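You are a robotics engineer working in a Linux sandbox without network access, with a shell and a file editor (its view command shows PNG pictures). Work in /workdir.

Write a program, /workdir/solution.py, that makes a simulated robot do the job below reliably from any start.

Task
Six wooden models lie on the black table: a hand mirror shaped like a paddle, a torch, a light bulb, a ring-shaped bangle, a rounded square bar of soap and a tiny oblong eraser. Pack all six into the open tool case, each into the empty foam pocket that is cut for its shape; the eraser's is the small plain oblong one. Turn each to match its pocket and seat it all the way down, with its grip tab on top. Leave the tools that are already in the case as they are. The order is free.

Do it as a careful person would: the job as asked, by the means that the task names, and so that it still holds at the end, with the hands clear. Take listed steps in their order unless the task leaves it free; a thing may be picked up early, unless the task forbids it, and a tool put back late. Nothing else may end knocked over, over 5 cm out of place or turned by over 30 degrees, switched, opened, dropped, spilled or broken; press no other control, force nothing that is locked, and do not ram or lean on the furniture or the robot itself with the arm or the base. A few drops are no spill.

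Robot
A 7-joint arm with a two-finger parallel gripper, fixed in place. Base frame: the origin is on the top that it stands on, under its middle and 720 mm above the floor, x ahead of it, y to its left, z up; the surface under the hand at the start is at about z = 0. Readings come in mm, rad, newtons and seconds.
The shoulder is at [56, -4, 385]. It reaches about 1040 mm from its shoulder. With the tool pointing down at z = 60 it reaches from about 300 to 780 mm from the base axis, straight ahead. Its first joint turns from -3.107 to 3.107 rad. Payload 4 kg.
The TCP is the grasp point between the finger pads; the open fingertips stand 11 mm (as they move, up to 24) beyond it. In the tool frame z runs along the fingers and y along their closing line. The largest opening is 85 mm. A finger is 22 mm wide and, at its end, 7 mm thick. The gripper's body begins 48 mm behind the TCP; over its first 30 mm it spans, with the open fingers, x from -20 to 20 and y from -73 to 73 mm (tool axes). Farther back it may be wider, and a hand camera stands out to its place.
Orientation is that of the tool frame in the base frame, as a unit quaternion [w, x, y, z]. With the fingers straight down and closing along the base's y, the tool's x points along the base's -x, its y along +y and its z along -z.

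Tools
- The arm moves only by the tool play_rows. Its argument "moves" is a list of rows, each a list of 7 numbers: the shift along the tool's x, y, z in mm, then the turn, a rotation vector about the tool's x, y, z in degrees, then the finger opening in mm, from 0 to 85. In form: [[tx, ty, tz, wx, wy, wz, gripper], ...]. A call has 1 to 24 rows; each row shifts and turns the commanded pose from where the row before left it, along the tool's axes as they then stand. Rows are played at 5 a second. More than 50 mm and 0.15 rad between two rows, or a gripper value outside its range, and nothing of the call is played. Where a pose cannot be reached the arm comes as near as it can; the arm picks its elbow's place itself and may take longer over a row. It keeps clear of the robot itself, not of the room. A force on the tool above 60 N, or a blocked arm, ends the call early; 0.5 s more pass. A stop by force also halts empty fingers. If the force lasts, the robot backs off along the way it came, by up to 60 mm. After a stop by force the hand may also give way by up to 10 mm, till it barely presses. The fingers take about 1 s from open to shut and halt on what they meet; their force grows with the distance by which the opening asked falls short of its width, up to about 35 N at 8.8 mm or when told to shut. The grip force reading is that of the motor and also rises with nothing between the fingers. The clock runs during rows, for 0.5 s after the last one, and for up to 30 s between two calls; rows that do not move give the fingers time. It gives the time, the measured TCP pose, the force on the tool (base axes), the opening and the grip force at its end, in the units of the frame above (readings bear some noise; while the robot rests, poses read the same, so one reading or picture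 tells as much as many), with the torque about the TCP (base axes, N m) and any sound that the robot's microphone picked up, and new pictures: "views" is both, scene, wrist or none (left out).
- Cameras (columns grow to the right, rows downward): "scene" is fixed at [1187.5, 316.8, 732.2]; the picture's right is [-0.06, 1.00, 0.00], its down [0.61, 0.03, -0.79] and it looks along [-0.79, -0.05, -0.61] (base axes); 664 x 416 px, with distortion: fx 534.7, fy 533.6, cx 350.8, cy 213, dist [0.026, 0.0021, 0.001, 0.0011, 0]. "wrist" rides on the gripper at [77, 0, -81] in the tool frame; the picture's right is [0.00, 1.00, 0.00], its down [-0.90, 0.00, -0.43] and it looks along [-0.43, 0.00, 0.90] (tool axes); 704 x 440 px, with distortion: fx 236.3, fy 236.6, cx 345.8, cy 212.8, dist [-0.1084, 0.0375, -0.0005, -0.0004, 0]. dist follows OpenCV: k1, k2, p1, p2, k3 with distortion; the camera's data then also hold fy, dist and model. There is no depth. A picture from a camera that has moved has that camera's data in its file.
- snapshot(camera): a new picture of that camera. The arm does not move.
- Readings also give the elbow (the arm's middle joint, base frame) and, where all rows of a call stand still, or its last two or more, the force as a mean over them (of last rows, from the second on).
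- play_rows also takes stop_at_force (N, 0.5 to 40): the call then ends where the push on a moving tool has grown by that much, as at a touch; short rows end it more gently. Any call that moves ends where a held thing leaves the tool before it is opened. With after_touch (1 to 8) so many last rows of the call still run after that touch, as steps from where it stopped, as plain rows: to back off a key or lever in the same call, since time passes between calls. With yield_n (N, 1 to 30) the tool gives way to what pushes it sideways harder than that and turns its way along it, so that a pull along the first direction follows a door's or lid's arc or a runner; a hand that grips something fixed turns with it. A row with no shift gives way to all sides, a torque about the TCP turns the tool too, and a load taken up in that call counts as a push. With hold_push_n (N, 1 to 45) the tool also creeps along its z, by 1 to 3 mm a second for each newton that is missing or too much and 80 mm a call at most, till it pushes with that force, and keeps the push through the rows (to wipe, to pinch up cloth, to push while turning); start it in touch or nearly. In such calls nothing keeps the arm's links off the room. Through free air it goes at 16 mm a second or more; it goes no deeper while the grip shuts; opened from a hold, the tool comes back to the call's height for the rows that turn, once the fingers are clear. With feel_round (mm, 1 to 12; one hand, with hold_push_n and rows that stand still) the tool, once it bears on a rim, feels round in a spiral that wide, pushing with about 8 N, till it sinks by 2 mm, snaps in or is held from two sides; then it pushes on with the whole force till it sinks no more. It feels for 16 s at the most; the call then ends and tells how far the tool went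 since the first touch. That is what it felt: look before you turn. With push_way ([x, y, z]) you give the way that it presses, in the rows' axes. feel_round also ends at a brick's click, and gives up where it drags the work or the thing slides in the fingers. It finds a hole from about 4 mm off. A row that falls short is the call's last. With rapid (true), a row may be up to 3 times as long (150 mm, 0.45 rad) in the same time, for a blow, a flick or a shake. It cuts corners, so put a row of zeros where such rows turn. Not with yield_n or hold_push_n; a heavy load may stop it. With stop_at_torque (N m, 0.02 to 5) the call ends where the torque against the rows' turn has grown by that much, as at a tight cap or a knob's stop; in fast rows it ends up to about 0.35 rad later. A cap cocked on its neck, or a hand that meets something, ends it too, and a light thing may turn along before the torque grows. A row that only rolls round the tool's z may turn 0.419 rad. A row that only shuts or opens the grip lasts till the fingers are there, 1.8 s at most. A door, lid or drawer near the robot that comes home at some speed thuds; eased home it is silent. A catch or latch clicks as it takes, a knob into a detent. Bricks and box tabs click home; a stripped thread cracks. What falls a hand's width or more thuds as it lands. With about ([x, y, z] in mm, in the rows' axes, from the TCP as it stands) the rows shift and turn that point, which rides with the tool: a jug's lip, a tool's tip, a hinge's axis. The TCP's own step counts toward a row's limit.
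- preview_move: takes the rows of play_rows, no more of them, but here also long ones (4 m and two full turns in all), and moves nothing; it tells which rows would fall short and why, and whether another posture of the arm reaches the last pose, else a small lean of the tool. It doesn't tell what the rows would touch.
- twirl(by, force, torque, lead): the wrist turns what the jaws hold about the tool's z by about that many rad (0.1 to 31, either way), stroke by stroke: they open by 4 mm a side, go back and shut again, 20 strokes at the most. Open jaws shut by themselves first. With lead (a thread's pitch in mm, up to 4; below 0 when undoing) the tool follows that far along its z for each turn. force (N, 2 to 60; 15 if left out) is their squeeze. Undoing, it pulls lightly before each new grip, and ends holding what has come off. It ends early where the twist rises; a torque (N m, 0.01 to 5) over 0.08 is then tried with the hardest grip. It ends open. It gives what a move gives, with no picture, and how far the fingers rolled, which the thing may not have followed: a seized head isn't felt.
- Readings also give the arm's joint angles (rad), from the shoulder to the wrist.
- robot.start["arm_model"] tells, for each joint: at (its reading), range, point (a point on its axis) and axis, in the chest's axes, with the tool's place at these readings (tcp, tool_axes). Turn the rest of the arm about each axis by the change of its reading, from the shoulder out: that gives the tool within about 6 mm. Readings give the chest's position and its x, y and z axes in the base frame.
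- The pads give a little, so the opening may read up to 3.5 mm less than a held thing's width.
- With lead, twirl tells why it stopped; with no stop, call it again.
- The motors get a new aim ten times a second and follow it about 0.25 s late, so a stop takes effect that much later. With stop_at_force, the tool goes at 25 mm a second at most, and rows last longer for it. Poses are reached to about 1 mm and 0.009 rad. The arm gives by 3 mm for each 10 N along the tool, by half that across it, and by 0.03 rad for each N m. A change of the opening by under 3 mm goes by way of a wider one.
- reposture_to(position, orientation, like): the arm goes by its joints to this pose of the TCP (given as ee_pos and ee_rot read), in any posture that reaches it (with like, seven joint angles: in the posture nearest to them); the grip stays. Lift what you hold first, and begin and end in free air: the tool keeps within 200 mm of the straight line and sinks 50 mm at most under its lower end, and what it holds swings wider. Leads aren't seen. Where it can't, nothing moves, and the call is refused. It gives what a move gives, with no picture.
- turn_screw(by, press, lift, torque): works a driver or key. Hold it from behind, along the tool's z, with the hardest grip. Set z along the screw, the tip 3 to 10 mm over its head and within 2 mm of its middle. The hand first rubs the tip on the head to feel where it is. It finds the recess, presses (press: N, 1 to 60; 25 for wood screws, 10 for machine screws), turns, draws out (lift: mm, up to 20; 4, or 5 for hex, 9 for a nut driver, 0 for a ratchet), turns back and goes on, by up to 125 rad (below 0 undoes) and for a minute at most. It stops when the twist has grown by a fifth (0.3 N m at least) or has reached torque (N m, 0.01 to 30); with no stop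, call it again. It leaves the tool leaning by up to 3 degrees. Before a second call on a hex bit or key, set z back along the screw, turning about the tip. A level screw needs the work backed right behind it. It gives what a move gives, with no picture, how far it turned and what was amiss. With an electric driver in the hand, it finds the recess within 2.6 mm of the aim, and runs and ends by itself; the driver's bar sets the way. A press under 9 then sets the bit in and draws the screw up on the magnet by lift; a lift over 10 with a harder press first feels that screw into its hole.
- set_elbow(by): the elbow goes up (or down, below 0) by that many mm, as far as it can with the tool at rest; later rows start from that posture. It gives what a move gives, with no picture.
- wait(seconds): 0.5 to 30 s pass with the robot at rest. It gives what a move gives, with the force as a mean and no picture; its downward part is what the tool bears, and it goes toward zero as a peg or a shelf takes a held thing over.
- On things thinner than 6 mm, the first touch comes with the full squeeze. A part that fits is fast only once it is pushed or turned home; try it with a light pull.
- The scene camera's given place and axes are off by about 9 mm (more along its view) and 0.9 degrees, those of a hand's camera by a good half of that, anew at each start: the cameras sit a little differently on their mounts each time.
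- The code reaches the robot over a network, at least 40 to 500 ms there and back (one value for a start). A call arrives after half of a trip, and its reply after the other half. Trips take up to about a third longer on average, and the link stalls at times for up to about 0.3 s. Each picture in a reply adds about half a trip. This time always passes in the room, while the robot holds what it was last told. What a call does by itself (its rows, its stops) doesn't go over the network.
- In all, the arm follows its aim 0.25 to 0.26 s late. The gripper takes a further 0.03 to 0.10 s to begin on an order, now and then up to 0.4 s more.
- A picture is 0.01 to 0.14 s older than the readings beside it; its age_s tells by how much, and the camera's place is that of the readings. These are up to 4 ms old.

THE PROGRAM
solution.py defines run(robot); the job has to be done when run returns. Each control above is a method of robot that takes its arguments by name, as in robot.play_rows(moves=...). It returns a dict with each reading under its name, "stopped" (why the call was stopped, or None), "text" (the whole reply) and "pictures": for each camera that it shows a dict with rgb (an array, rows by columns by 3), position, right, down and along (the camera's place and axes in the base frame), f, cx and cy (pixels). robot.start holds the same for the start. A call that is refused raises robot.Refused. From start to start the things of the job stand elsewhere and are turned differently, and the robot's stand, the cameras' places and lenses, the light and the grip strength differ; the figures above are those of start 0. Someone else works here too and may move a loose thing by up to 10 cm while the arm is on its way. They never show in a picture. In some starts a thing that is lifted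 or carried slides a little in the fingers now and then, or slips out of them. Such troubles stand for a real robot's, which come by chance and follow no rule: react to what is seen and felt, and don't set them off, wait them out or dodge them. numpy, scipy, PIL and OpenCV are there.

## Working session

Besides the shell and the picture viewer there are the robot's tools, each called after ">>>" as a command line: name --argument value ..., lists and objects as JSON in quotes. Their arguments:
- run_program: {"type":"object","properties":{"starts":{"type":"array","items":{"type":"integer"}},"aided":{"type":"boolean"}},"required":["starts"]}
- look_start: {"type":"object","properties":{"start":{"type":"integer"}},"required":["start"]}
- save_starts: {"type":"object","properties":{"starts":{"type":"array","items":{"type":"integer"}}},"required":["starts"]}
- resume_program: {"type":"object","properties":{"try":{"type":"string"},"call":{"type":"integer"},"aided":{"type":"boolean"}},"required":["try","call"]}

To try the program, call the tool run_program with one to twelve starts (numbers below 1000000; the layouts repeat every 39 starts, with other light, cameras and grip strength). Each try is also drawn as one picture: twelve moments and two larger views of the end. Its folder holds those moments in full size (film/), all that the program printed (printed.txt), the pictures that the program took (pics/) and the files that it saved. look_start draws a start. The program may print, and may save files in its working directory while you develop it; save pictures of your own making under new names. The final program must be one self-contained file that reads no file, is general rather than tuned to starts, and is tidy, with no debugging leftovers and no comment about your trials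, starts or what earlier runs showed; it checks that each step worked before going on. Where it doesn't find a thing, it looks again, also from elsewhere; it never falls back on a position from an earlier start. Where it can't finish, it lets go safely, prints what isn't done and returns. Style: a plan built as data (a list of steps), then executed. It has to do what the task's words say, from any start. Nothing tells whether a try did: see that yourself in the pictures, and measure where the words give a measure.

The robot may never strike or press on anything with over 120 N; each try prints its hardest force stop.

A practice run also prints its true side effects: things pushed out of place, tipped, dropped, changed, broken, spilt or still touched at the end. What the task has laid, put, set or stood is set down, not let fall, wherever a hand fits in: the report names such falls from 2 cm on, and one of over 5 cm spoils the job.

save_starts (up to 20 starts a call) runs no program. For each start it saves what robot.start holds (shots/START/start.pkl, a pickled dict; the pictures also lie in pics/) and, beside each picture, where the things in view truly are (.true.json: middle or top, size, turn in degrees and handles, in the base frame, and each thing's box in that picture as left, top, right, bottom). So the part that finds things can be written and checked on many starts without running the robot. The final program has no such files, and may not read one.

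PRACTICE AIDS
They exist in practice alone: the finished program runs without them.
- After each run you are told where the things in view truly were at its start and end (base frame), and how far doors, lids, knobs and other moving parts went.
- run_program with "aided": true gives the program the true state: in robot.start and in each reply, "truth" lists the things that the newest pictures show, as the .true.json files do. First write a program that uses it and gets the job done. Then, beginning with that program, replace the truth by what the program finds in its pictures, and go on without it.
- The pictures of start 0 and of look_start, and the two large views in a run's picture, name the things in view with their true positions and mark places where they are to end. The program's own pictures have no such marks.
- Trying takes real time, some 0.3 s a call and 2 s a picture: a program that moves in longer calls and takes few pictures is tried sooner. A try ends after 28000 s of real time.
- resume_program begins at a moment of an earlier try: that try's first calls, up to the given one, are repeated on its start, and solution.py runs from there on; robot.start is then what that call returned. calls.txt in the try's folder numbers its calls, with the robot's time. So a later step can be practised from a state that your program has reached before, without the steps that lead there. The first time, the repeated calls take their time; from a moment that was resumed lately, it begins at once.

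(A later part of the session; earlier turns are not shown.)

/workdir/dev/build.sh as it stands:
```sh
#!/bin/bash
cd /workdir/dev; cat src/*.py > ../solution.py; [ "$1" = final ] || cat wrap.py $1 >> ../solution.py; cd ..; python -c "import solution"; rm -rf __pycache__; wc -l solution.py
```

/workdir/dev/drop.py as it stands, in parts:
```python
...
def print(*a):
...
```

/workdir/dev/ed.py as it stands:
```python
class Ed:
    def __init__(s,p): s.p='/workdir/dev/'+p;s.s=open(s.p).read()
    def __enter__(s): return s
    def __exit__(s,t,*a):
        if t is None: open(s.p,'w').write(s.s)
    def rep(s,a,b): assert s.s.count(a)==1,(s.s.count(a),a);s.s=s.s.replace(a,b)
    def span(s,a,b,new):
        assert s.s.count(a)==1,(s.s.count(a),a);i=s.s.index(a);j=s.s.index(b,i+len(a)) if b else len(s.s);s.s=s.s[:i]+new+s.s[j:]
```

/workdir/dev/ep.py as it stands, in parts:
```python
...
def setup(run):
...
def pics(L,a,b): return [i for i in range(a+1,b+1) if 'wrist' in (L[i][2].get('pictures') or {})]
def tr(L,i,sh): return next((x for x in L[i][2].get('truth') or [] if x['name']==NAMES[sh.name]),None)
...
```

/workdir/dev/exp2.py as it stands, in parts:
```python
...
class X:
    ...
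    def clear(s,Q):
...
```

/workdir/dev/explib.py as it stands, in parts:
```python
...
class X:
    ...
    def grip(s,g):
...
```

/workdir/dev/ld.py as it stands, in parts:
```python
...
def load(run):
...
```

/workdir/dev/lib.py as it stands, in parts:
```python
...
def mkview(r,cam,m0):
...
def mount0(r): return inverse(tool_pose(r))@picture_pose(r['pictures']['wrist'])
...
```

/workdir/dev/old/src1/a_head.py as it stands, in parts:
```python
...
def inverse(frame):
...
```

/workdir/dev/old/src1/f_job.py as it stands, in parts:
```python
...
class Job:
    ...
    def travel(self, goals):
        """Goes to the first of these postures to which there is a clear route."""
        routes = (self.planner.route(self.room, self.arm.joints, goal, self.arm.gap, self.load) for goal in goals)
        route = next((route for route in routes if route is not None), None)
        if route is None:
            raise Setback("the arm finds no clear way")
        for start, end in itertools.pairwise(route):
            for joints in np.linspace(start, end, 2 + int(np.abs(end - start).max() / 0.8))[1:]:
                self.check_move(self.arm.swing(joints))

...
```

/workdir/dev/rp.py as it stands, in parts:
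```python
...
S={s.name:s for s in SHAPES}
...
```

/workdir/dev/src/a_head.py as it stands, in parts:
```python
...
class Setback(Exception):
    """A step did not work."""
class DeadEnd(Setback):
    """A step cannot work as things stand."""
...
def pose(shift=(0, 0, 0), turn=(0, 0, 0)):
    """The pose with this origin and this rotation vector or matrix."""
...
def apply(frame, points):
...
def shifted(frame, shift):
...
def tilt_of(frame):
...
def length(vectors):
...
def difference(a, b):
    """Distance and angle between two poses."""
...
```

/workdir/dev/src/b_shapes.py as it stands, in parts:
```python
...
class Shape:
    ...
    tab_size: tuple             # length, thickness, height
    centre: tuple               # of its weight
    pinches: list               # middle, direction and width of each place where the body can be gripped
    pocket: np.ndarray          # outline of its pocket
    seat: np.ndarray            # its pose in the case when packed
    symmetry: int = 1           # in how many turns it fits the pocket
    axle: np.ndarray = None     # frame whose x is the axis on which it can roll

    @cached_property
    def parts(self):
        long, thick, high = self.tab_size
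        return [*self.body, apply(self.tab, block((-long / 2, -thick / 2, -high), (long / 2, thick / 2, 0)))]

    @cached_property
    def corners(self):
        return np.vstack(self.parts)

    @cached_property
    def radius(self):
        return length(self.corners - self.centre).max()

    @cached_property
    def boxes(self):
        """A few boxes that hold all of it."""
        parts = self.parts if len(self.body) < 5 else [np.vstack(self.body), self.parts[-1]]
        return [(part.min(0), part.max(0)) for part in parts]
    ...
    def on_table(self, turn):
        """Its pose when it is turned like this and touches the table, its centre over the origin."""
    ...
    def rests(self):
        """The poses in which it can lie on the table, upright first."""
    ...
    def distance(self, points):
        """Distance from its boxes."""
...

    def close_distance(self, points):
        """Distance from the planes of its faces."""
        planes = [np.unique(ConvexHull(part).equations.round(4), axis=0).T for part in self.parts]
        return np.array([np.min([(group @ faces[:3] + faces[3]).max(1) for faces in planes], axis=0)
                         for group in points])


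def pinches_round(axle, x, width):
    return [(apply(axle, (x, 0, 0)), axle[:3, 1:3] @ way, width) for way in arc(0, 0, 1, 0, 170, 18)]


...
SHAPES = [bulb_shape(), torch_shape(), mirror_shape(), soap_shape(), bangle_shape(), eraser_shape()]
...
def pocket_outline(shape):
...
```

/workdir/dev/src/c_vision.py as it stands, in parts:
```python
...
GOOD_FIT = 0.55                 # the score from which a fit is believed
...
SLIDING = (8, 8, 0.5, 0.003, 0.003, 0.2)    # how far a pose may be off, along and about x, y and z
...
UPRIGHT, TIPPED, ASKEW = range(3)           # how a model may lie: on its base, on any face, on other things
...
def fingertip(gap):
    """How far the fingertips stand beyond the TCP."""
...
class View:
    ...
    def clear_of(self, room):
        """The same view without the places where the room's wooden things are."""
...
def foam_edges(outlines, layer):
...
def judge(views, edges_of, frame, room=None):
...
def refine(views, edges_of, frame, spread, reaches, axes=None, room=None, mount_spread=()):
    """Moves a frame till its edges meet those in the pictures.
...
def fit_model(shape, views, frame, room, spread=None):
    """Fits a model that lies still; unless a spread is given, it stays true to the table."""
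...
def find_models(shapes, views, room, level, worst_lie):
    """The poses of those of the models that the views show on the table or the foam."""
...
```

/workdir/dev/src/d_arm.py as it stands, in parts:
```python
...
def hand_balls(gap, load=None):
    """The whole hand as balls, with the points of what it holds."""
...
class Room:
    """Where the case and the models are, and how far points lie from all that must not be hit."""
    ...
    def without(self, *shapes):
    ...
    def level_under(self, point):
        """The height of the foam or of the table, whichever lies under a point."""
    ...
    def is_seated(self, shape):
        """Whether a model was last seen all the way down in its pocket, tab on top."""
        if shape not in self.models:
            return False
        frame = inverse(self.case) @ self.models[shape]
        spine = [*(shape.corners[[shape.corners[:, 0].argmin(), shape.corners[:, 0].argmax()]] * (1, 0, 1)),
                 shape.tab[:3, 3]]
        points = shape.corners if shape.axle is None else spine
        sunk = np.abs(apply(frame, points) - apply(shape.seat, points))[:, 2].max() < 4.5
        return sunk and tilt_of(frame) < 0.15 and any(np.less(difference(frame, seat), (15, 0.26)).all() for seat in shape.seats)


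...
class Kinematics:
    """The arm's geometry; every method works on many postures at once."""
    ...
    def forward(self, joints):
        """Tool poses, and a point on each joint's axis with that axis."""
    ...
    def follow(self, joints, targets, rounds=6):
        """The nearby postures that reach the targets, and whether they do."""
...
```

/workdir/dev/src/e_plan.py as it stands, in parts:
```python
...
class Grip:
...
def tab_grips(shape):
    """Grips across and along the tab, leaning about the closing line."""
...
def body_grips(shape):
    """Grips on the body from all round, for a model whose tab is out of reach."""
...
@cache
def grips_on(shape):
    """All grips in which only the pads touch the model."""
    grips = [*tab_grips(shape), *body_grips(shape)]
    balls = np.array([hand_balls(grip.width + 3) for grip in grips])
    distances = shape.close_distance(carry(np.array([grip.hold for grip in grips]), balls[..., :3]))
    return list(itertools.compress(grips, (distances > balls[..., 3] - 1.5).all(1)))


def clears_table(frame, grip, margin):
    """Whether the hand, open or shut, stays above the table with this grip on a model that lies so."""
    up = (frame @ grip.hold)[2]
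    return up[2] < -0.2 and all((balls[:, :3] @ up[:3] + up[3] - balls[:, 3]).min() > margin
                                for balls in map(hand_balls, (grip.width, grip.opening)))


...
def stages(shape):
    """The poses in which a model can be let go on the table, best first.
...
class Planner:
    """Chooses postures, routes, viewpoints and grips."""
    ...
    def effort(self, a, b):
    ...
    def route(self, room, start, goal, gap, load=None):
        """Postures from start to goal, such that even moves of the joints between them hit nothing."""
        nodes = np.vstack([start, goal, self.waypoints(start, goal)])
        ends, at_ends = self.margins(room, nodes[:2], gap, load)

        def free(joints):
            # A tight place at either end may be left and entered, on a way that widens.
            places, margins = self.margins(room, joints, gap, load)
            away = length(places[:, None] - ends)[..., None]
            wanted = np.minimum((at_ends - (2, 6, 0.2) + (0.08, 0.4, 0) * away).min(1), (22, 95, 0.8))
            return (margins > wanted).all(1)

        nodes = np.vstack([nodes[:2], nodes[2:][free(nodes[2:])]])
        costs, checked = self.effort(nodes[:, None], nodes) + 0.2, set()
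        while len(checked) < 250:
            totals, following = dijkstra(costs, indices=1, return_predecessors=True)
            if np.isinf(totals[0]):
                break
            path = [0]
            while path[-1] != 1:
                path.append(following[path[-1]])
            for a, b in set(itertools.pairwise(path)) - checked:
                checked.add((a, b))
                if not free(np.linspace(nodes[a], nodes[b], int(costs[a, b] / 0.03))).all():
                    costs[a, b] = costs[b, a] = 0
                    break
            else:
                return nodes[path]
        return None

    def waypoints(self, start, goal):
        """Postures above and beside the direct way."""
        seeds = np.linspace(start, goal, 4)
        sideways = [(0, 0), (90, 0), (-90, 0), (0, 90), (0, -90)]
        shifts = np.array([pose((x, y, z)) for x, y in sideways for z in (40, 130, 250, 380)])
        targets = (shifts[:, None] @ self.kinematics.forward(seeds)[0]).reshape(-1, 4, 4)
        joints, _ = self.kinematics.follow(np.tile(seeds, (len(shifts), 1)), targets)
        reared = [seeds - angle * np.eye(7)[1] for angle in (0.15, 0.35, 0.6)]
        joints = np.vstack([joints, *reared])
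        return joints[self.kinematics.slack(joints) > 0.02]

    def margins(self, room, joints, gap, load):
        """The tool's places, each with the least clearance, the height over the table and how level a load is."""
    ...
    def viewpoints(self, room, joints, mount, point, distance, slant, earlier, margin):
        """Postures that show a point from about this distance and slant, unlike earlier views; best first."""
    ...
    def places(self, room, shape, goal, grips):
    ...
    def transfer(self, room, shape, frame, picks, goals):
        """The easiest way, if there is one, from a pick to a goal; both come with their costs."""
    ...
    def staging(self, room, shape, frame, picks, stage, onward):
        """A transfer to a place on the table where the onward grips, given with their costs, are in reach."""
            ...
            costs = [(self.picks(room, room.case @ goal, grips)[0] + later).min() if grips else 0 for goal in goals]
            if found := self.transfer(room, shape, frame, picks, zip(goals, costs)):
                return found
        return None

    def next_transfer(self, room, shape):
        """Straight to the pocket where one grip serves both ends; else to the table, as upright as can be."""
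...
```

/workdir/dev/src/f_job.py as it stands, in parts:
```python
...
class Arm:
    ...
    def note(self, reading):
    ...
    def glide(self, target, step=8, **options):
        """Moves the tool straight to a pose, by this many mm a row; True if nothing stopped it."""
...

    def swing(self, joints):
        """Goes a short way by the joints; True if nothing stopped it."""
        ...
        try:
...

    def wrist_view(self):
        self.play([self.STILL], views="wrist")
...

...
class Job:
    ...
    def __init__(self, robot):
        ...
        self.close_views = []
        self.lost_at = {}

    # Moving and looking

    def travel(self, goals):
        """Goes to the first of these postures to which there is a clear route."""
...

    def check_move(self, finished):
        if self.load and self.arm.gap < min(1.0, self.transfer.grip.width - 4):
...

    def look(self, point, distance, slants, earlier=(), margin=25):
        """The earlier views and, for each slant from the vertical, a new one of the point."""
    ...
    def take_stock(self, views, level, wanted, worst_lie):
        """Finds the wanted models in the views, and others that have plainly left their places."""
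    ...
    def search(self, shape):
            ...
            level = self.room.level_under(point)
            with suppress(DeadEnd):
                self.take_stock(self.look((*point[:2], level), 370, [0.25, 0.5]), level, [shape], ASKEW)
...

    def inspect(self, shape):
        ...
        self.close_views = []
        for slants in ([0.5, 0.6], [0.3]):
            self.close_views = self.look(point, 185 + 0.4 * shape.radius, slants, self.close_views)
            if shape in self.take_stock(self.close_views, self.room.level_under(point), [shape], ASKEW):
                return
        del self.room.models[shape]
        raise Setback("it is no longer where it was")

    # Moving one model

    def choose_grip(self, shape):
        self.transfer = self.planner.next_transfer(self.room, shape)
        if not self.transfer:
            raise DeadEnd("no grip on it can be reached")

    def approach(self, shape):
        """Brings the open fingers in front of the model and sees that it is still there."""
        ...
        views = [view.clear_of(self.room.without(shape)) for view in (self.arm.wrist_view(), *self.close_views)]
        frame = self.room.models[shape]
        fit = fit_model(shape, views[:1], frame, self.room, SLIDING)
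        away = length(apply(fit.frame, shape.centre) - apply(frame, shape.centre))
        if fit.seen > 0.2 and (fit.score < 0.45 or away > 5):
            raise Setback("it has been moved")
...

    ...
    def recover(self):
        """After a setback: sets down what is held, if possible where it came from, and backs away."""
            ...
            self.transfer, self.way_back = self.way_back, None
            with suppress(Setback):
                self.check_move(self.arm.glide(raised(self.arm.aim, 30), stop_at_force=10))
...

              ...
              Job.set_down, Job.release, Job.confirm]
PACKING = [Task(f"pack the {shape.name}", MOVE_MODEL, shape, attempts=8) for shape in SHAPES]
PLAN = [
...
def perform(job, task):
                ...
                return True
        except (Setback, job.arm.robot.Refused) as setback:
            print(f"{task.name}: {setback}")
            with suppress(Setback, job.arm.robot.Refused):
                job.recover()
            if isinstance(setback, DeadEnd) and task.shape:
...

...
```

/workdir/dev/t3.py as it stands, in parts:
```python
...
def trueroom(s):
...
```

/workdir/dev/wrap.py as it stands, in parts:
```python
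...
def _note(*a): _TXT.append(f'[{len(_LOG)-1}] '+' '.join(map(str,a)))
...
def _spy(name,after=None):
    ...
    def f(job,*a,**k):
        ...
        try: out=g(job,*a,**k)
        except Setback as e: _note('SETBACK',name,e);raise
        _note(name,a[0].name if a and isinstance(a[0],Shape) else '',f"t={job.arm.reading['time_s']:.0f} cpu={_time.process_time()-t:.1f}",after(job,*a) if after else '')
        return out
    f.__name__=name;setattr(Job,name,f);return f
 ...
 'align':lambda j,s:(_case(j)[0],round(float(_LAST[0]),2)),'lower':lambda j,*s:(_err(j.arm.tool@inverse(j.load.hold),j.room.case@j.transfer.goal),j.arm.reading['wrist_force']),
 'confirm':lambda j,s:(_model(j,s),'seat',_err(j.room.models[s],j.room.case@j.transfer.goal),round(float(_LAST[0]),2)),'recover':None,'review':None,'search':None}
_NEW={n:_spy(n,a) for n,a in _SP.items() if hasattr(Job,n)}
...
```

```bash
cd /workdir/dev; export OMP_NUM_THREADS=1 OPENBLAS_NUM_THREADS=1; cat o1.txt | tail -n +7; cat > e1.py <<'EOF'
from ed import Ed
with Ed('src/b_shapes.py') as e:
    e.span("    def close_distance(","def pinches_round",'''    @cached_property
    def planes(self):
        return [np.unique(ConvexHull(part).equations.round(4), axis=0).T for part in self.parts]

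    def close_distance(self, points):
        """Distance from the planes of its faces."""
        return np.min([(points @ faces[:3] + faces[3]).max(1) for faces in self.planes], axis=0)


''')
with Ed('src/e_plan.py') as e:
    e.span("@cache\ndef grips_on(","def clears_table",'''def rough_grips(shape, frame):
    """Level grips across the middle of a model as it lies, whatever its faces are like there."""
    probes = np.array(list(itertools.product((-12, 0, 12), np.arange(-46, 47, 2), np.arange(0, -36, -5))))
    for yaw, lean in itertools.product(np.radians(np.arange(0, 360, 15)), np.radians(np.arange(-45, 61, 15))):
        tips = (inverse(frame) @ pose(apply(frame, shape.centre), (0, 0, yaw)) @ pose(turn=(0, np.pi + lean, 0))
                @ pose((0, 0, 2)))
        inside = probes[shape.close_distance(apply(tips, probes)) < 0.5, 1]
        if len(inside) and 8 < (width := np.ptp(inside) + 1) < 72:
            hold = tips @ pose((0, (inside.min() + inside.max()) / 2, -fingertip(width)))
            yield Grip(hold, hold, width, width + 12, 6 + 0.05 * width)


@cache
def grips_on(shape):
    """All grips in which only the pads touch the model."""
    def fits(grip):
        balls = hand_balls(grip.width + 3)
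        return (shape.close_distance(apply(grip.hold, balls[:, :3])) > balls[:, 3] - 1.5).all()

    return list(filter(fits, [*tab_grips(shape), *body_grips(shape)]))


''')
    e.span("    def next_transfer(",None,'''    def possible_picks(self, room, frame, grips):
        """Cost, posture and grip for those of the grips that are in reach, best first."""
        grips = [grip for grip in grips if clears_table(frame, grip, 1.5)]
        picks = zip(*self.picks(room, frame, grips), grips) if grips else ()
        return sorted((pick for pick in picks if np.isfinite(pick[0])), key=lambda pick: pick[0])

    def transfers(self, room, shape):
        """Straight to the pocket where one grip serves both ends; else to the table, as upright as can be."""
        frame, room = room.models[shape], room.without(shape)
        picks = self.possible_picks(room, frame, grips_on(shape))
        yield self.transfer(room, shape, frame, [pick for pick in picks if pick[2].packs],
                            [(seat, 0) for seat in shape.seats])
        for stage, suited, onward in stages(shape):
            if stage is shape.rests[0]:
                to_seat = np.min([self.places(room, shape, seat, onward)[0] for seat in shape.seats], axis=0)
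                onward = dict(zip(onward, to_seat))
            yield self.staging(room, shape, frame, [pick for pick in picks if pick[2] in suited], stage, onward)
        picks += self.possible_picks(room, frame, rough_grips(shape, frame))
        yield self.staging(room, shape, frame, picks, shape.on_table(frame[:3, :3]), {})

    def next_transfer(self, room, shape):
        return next(filter(None, self.transfers(room, shape)), None)
''')
    e.rep("if found := self.transfer(room, shape, frame, picks, zip(goals, costs)):","if found := self.transfer(room, shape, frame, picks[:40], zip(goals, costs)):")
EOF
python e1.py; (python t15.py bulb 0, ; python t15.py eraser 16,17;  python t15.py bangle 30) > o1.txt 2>&1 & python t15.py torch 14,18 ; python t15.py mirror 0,1,2,4,5,6,7,8,9; wait; cat o1.txt
```

```text
   torch 14 s16 [155. 301.] table t117 y171 NOGRIP
   torch 18 s24 [268. 380.] table t117 y-120 w33>117 w33>114 w33>86 w33>57 w50>0 LOOP
torch [2] 3.9s
   mirror 0 s6 [-36. 116.] foam t154 y97 w18>154 w13>29 ok
   mirror 1 s0 [ -50. -158.] foam t154 y162 w13>29 ok
   mirror 2 s23 [ 30. 204.] foam t154 y13 w13>29 ok
   mirror 4 s19 [ 39. 434.] table t154 y19 w13>29 w7>0 ok
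   mirror 5 s8 [ 67. -46.] foam t154 y-156 w18>154 w13>29 ok
   mirror 6 s4 [ 93. 371.] table t154 y170 w18>154 w13>29 ok
   mirror 7 s11 [ 59. -30.] foam t0 y-119 w7>0 ok
   mirror 8 s18 [-23.  16.] foam t154 y-42 w18>154 w13>29 ok
   mirror 9 s25 [170.  41.] foam t154 y66 w18>154 w13>29 ok
mirror [0 0 3 6] 7.2s
   bulb 0 s23 [-108.  302.] table t92 y-47 w59>92 w56>82 ok
bulb [0 0 0 1] 5.9s
   eraser 16 s19 [-124.  -74.] foam t127 y-47 w25>127 w24>43 ok
   eraser 17 s1 [-63.  59.] foam t93 y35 w21>93 w40>43 ok
eraser [0 0 0 2] 5.7s
   bangle 29 s23 [-224.  250.] table t164 y-174 NOGRIP
bangle [ 1  8  9 12] 8.0s
ngle 29 s23 [-224.  250.] table t164 y-174 NOGRIP
bangle [ 2  8  9 11] 7.8s
```

```bash
cd /workdir/dev; export OMP_NUM_THREADS=1 OPENBLAS_NUM_THREADS=1; cat > e1.py <<'EOF'
from ed import Ed
with Ed('src/e_plan.py') as e:
    e.span("        sideways = [(0, 0), (90, 0)","        reared =",'''        tools = self.kinematics.forward(seeds)[0]
        targets = np.array([shifted(tool, (x, y, z)) for tool in tools
                            for x, y in ((0, 0), (90, 0), (-90, 0), (0, 90), (0, -90))
                            for z in (tools[[0, -1], 2, 3].max() - tool[2, 3], 40, 130, 250, 380)])
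        joints, _ = self.kinematics.follow(np.repeat(seeds, len(targets) // len(seeds), 0), targets)
''')
with Ed('src/f_job.py') as e:
    e.span("    def swing(","    def wrist_view",'''    def swing(self, joints, halvings=2):
        """Goes a short way by the joints, in parts if the robot refuses the whole; True if nothing stopped it."""
        tool = self.kinematics.forward(joints[None])[0][0]
        orientation = np.roll(Rotation.from_matrix(tool[:3, :3]).as_quat(), 1)
        try:
            reading = self.robot.reposture_to(position=tool[:3, 3].tolist(), orientation=orientation.tolist(),
                                              like=joints.tolist())
        except self.robot.Refused:
            if not halvings:
                return self.glide(tool, 15)
            return all(self.swing(goal, halvings - 1) for goal in ((self.joints + joints) / 2, joints))
        self.aim = tool
        return self.note(reading)

''')
    e.span("    def travel(","    def check_move",'''    def travel(self, goals, replans=3):
        """Goes to the first of these postures to which there is a clear route."""
        routes = (self.planner.route(self.room, self.arm.joints, goal, self.arm.gap, self.load) for goal in goals)
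        route = next((route for route in routes if route is not None), None)
        if route is None:
            raise DeadEnd("the arm finds no clear way")
        for start, end in itertools.pairwise(route):
            for joints in np.linspace(start, end, 2 + int(np.abs(end - start).max() / 0.8))[1:]:
                self.check_move(self.arm.swing(joints))
                if replans and np.abs(self.arm.joints - joints).max() > 0.25:
                    return self.travel(goals, replans - 1)

''')
    e.rep("if fit.seen > 0.2 and (fit.score < 0.45 or away > 5):","if fit.seen > 0.2 and (fit.score < 0.3 or away > 5 and fit.score > still.score + 0.15):")
    e.rep("""        fit = fit_model(shape, views[:1], frame, self.room, SLIDING)
""","""        still = judge(views[:1], partial(shape_edges, shape), frame, self.room)
        fit = fit_model(shape, views[:1], frame, self.room, SLIDING)
""")
    e.span("        for slants in ([0.5, 0.6], [0.3]):","    # Moving one model",'''        for slants in ([0.5, 0.6], [0.3]):
            self.close_views = self.look(point, 185 + 0.4 * shape.radius, slants, self.close_views)
            found = self.take_stock(self.close_views, self.room.level_under(point), [shape], ASKEW)
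            if shape in found and tilt_of(found[shape]) < 0.15:
                return
        if shape not in found:
            del self.room.models[shape]
            raise Setback("it is no longer where it was")

''')
    e.rep("""        self.transfer = self.planner.next_transfer(self.room, shape)
""","""        if self.room.is_covered(shape):
            raise DeadEnd("another model lies over its pocket")
        self.transfer = self.planner.next_transfer(self.room, shape)
""")
with Ed('src/d_arm.py') as e:
    e.rep("""        return sunk and tilt_of(frame) < 0.15 and any(np.less(difference(frame, seat), (15, 0.26)).all() for seat in shape.seats)
""",'''        placed = any(np.less(difference(frame, seat), (15, 0.26)).all() for seat in shape.seats)
        return sunk and placed and tilt_of(frame) < 0.15

    def is_covered(self, shape):
        """Whether a stray model lies over this model's pocket."""
        rim = apply(self.case, foam_edges([pocket_outline(shape)], None)[0] + (0, 0, 5))
        return any(other.distance(apply(inverse(frame), rim)).min() < 0 for other, frame in self.models.items()
                   if other is not shape and not self.is_seated(other))
''')
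EOF
python e1.py
cat > t16.py <<'EOF'
"""t16 runs... : replay every approach check; also with the model's estimate displaced"""
from ep import *
import sys
R=[];rng=np.random.default_rng(0)
for run in sys.argv[1:]:
    L,N,m0,cam,case=setup(run);room=Room(case);prev=0;F=None
    for i,t in N:
        w=t.split()
        if w[0] in('REFUSED','QERR','SOUND','stopped'): continue
        V=lambda:[mkview(L[k][2],cam,m0) for k in pics(L,prev,i)]
        if w[0]=='inspect' and i<560:
            sh=S[w[1]];tt=tr(L,i,sh);F=tt and find_models([sh],V(),room,room.level_under(np.array(tt['centre'])),TIPPED).get(sh)
        if 'approach' in w[:2] and F is not None and V():
            v=V()[-1].clear_of(room);t2=tr(L,i,sh);mv=length(np.subtract(t2['centre'],tt['centre'])) if t2 else -1
            for d in (0,6,10,20,40):
                a=rng.uniform(0,6.3);G=shifted(F,(d*np.cos(a),d*np.sin(a),0))
                still=refine([v],partial(shape_edges,sh),G,(1,1,.5,.003,.003,.02),(3,3),None,room) if 0 else judge([v],partial(shape_edges,sh),G,room);fit=fit_model(sh,[v],G,room,SLIDING);away=length(apply(fit.frame,sh.centre)-apply(G,sh.centre))
                R.append((run,i,sh.name,d,mv,fit.seen,still.score,fit.score,away))
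            F=None
        prev=i
pickle.dump(R,open(f'ap_{sys.argv[1]}.pkl','wb'))
EOF
python t16.py 007_start1 007_start7 006_start4 006_start5 & python t16.py 007_start2 006_start9 006_start12 006_start26; wait
cat > e2.py <<'EOF'
import pickle,glob,numpy as np
R=[r for f in glob.glob('ap_*.pkl') for r in pickle.load(open(f,'rb'))]
A=np.array([r[3:] for r in R]);d,mv,seen,st,sc,aw=A.T
print(np.percentile(sc[(d==0)&(abs(mv)<3)],[0,5,25,50]).round(2),np.percentile(aw[(d==0)&(abs(mv)<3)],[50,90,95,100]).round(1))
for r in R:
    if r[3]==0 and (r[7]<.55 or r[8]>3 or r[4]>3 or r[4]<0 or r[5]<.3): print(r[:3],np.round(r[4:],2))
for name,m in dict(old=(sc<.45)|(aw>5),new=(sc<.3)|(aw>5)&(sc>st+.15),c=(sc<.4)|(aw>5)&(sc>st+.1)).items():
    print(name,[(k,round((m&(seen>.2))[d==k].mean(),2)) for k in (0,6,10,20,40)])
EOF
python e2.py
```

```text
[0.51 0.55 0.86 0.91] [0.5 1.  7.2 8. ]
('007_start2', 100, 'bulb') [0.   0.93 0.46 0.55 5.7 ]
('007_start2', 115, 'bulb') [0.   0.93 0.4  0.53 7.29]
('007_start2', 129, 'bulb') [0.   0.93 0.4  0.51 7.36]
('007_start2', 144, 'bulb') [0.   0.93 0.39 0.51 7.25]
('007_start2', 159, 'bulb') [0.   0.93 0.4  0.53 7.97]
('007_start2', 173, 'bulb') [0.   0.93 0.39 0.55 7.34]
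old [(0, np.float64(0.07)), (6, np.float64(0.95)), (10, np.float64(0.95)), (20, np.float64(1.0)), (40, np.float64(1.0))]
new [(0, np.float64(0.01)), (6, np.float64(0.95)), (10, np.float64(0.95)), (20, np.float64(1.0)), (40, np.float64(1.0))]
c [(0, np.float64(0.06)), (6, np.float64(0.95)), (10, np.float64(0.95)), (20, np.float64(1.0)), (40, np.float64(1.0))]
```

```bash
cd /workdir/dev; export OMP_NUM_THREADS=1 OPENBLAS_NUM_THREADS=1; rm ap_*.pkl; cat > e1.py <<'EOF'
from ed import Ed
with Ed('src/e_plan.py') as e:
    e.span("    def possible_picks(","    def transfers(",'''    def possible_picks(self, room, frame, grips, failed):
        """Cost, posture and grip for the grips in reach, best first; a kind that keeps failing comes last."""
        def doubt(grip):
            return 3 * max(sum(difference(other.hold, grip.hold)[1] < 0.5 for other in failed) - 1, 0)

        grips = [grip for grip in grips if clears_table(frame, grip, 1.5)]
        picks = zip(*self.picks(room, frame, grips), grips) if grips else ()
        return sorted(((cost + doubt(grip), ready, grip) for cost, ready, grip in picks if np.isfinite(cost)),
                      key=lambda pick: pick[0])

''')
    e.rep("def transfers(self, room, shape):","def transfers(self, room, shape, failed=()):")
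    e.rep("grips_on(shape))\n        yield","grips_on(shape), failed)\n        yield")
    e.rep("rough_grips(shape, frame))\n","rough_grips(shape, frame), failed)\n")
    e.span("\n    def next_transfer(",None,"")
with Ed('src/f_job.py') as e:
    e.rep("self.transfer = self.planner.next_transfer(self.room, shape)","self.transfer = next(filter(None, self.planner.transfers(self.room, shape, self.failed[shape])), None)")
    e.rep("""            raise DeadEnd("no grip on it can be reached")
""","""            raise DeadEnd("no grip on it can be reached")
        self.failed[shape].append(self.transfer.grip)       # till it has served
""")
    e.rep("""        frame = self.room.models[shape]
        if frame[2, 3] > 100:
""","""        frame = self.room.models[shape]
        self.failed[shape].clear()
        if frame[2, 3] > 100:
""")
    e.rep("""        self.lost_at = {}
""","""        self.lost_at = {}
        self.failed = {shape: [] for shape in SHAPES}
""")
    e.rep("""        still = judge(views[:1], partial(shape_edges, shape), frame, self.room)
""","")
    e.rep("(fit.score < 0.3 or away > 5 and fit.score > still.score + 0.15)","(fit.score < 0.4 or away > 5 and fit.score > GOOD_FIT)")
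    e.rep("attempts=8","attempts=10")
    e.rep("except (Setback, job.arm.robot.Refused) as setback:","except Exception as setback:")
    e.rep("with suppress(Setback, job.arm.robot.Refused):\n                job.recover()","with suppress(Exception):\n                job.recover()")
EOF
python e1.py
cat >> lib.py <<'EOF'
Planner.next_transfer=lambda s,room,sh:next(filter(None,s.transfers(room,sh)),None)
EOF
python - <<'EOF'
from ed import Ed
with Ed('wrap.py') as e:
    e.rep("        except Setback as e: _note('SETBACK',name,e);raise\n","        except Setback as e: _note('SETBACK',name,e);raise\n        except Exception: _note('BUG',_tb.format_exc());print('BUG',_tb.format_exc()[-400:]);raise\n")
    e.rep("'review':None,","'review':None,'lift':None,'release':None,")
    e.rep("        _note(name,a[0].name","        if name not in('lift','release'): _note(name,a[0].name")
EOF
(python t3.py 0 1 2 3 4 5 6 7 8 9 10 11 12 13 > o1.txt &  python t3.py 14 15 16 17 18 19 20 21 22 23 24 25 26 27 > o2.txt; wait); cat o1.txt o2.txt | grep -E "X|NONE"; cat o1.txt o2.txt | grep -c '\*'; ./build.sh
```

```text
5 0 bul:S35/1X2* bul:E20/011 tor:S-25/111 mir:S-0/111* mir:E45/121 soa:S50/111 ban:S-0/112* ban:E25/011 era:E15/111 153
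19
1817 solution.py
```

```bash
cd /workdir/dev; export OMP_NUM_THREADS=1 OPENBLAS_NUM_THREADS=1; cat o1.txt o2.txt | awk '{printf "%s:%s ", $1, $NF}'; echo; cat > e2.py <<'EOF'
from t3 import *
s=5;st=pickle.load(open(f'../shots/{s}/start.pkl','rb'));K=Kinematics(st);P=Planner(K);room=trueroom(s);q=np.array(st['joint angles']);m=mount0(st)
q=P.viewpoints(room,q,m,apply(room.case,(0,60,209)),340,.25,[],60)[0]
sh=SHAPES[0];F=room.models[sh];q=P.viewpoints(room,q,m,apply(F,sh.centre),215,.55,[],25)[0]
import cProfile,pstats
pr=cProfile.Profile();t=pr.runcall(P.next_transfer,room,sh)
print(q,t.ready,F[:3,3]);print(P.margins(room,np.linspace(q,t.ready,12),33,None)[1][:,:2].T)
import io;o=io.StringIO();pstats.Stats(pr,stream=o).sort_stats('cumtime').print_stats(14);print('\n'.join(l[:45]+l[-28:] for l in o.getvalue().split('\n')[7:22]))
EOF
python e2.py
```

```text
0:8 1:6 2:10 3:9 4:24 5:153 6:8 7:6 8:30 9:15 10:8 11:33 12:35 13:9 14:7 15:7 16:8 17:8 18:7 19:50 20:7 21:8 22:10 23:12 24:8 25:8 26:32 27:10 
[0.33 0.73 0.   1.97 0.38 0.9  1.69] [-0.99  0.93  0.    2.14  2.44 -0.9  -0.07] [302. -24.   0.]
[[  48.03  -10.86  -37.63  -70.71 -101.18  -99.57 -105.02 -102.71  -87.34  -57.26  -18.97   29.87]
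 [ 112.67   94.34   80.35   68.87   57.12   44.07   34.54   29.51   30.58   41.18   62.9    96.32]]
        1    0.000    0.000    2.955    2.955ilt-in method builtins.next}
        3    0.000    0.000    2.955    0.985src/e_plan.py:298(transfers)
        1    0.000    0.000    1.834    1.834v/src/e_plan.py:278(staging)
       27    0.012    0.000    1.631    0.060v/src/e_plan.py:196(stances)
        2    0.001    0.001    1.326    0.663/src/e_plan.py:248(transfer)
      330    0.018    0.000    0.964    0.003src/d_arm.py:75(from_things)
       13    0.001    0.000    0.924    0.071dev/src/e_plan.py:216(picks)
       56    0.094    0.002    0.888    0.016dev/src/d_arm.py:175(follow)
      524    0.331    0.001    0.821    0.002ev/src/d_arm.py:162(forward)
       14    0.000    0.000    0.711    0.051ev/src/e_plan.py:221(places)
        1    0.009    0.009    0.643    0.643dev/src/e_plan.py:126(route)
      206    0.003    0.000    0.632    0.003v/src/d_arm.py:83(clearance)
    10560    0.439    0.000    0.579    0.000c/a_head.py:95(box_distance)
```

```bash
cd /workdir/dev; export OMP_NUM_THREADS=1 OPENBLAS_NUM_THREADS=1; cat > t17.py <<'EOF'
"""routes between random viewpoints and pick postures"""
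from t3 import *
import os
if not os.path.exists('pairs.pkl'):
    rng=np.random.default_rng(0);A=[]
    for s in range(28):
        st=pickle.load(open(f'../shots/{s}/start.pkl','rb'));K=Kinematics(st);P=Planner(K);room=trueroom(s);q=np.array(st['joint angles']);m=mount0(st);Q=[]
        for sh in SHAPES:
            F=room.models[sh];V=P.viewpoints(room,q,m,apply(F,sh.centre),215,.55,[],25);Q.append(V[rng.integers(len(V)//3)])
            V=P.viewpoints(room,q,m,apply(room.case@sh.seat,sh.centre),215,.55,[],25);Q.append(V[rng.integers(len(V)//3)])
            pk=P.possible_picks(room.without(sh),F,[g for g in grips_on(sh) if g.packs],());Q+=[pk[rng.integers(len(pk))][1]] if pk else []
        A+=[(s,*[Q[k] for k in rng.choice(len(Q),2,replace=False)]) for _ in range(12)]
    pickle.dump(A,open('pairs.pkl','wb'))
A=pickle.load(open('pairs.pkl','rb'));T=[];bad=[];ln=[]
for k,(s,a,b) in enumerate(A):
    if k%12==0: st=pickle.load(open(f'../shots/{s}/start.pkl','rb'));P=Planner(Kinematics(st));room=trueroom(s)
    t=time.time();r=P.route(room,a,b,33);T.append(time.time()-t)
    if r is None: bad.append((k,round(T[-1],1)))
    else: ln.append(P.effort(r[1:],r[:-1]).sum())
print(len(A),bad,np.mean(T).round(2),np.mean(ln).round(2))
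EOF
python t17.py; python - <<'EOF'
from ed import Ed
with Ed('src/e_plan.py') as e:
    e.rep("""        joints = np.vstack([joints, *reared])
""","""        high = [seeds * (1, 0, 0, 0, 1, 1, 1) + (0, q2, 0, q4, 0, 0, 0) for q2, q4 in ((0.3, 1.3), (-0.1, 1.5))]
        joints = np.vstack([joints, *reared, *high])
""")
EOF
python t17.py
```

```text
336 [(64, 2.2), (117, 2.0), (180, 2.4), (222, 2.0), (236, 2.2), (237, 1.9)] 0.2 2.12
336 [(117, 2.3), (180, 2.4), (236, 2.2), (237, 2.0)] 0.2 2.13
```

```bash
cd /workdir/dev; export OMP_NUM_THREADS=1 OPENBLAS_NUM_THREADS=1; python - <<'EOF'
from ed import Ed
with Ed('src/e_plan.py') as e:
    e.rep("""                if not free(np.linspace(nodes[a], nodes[b], int(costs[a, b] / 0.03))).all():
                    costs[a, b] = costs[b, a] = 0
""","""                if not free(np.linspace(nodes[a], nodes[b], 7 + int(self.effort(nodes[a], nodes[b]) / 0.03))).all():
                    costs[a, b] = costs[b, a] = np.inf
                    costs[[a, b]] += 0.002 * len(checked)       # so that other waypoints get their turn
""")
    e.rep("len(checked) < 250","len(checked) < 400")
EOF
python t17.py; cat > e2.py <<'EOF'
from t3 import *
s=5;st=pickle.load(open(f'../shots/{s}/start.pkl','rb'));K=Kinematics(st);P=Planner(K);room=trueroom(s)
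r0=Planner.route
def r(*a,**k):
    t=time.time();o=r0(*a,**k);print('X' if o is None else len(o),round(time.time()-t,1),end='; ');return o
Planner.route=r
for sh in SHAPES:
    t0=time.time();t=P.next_transfer(room,sh);print(sh.name,round(time.time()-t0));room.models[sh]=room.case@sh.seat
EOF
python e2.py
```

```text
336 [] 0.15 2.16
4 0.5; bulb 2
3 0.3; torch 1
3 0.1; mirror 2
X 4.8; X 5.1; 3 0.6; soap 11
4 0.9; bangle 3
3 0.3; eraser 1
```

```bash
cd /workdir/dev; python - <<'EOF'
from ed import Ed
with Ed('src/f_job.py') as e:
    e.rep('raise DeadEnd("the arm finds no clear way")','raise Setback("the arm finds no clear way")')
    e.rep('with suppress(DeadEnd):','with suppress(Setback):')
EOF
./build.sh
```

```text
1819 solution.py
```

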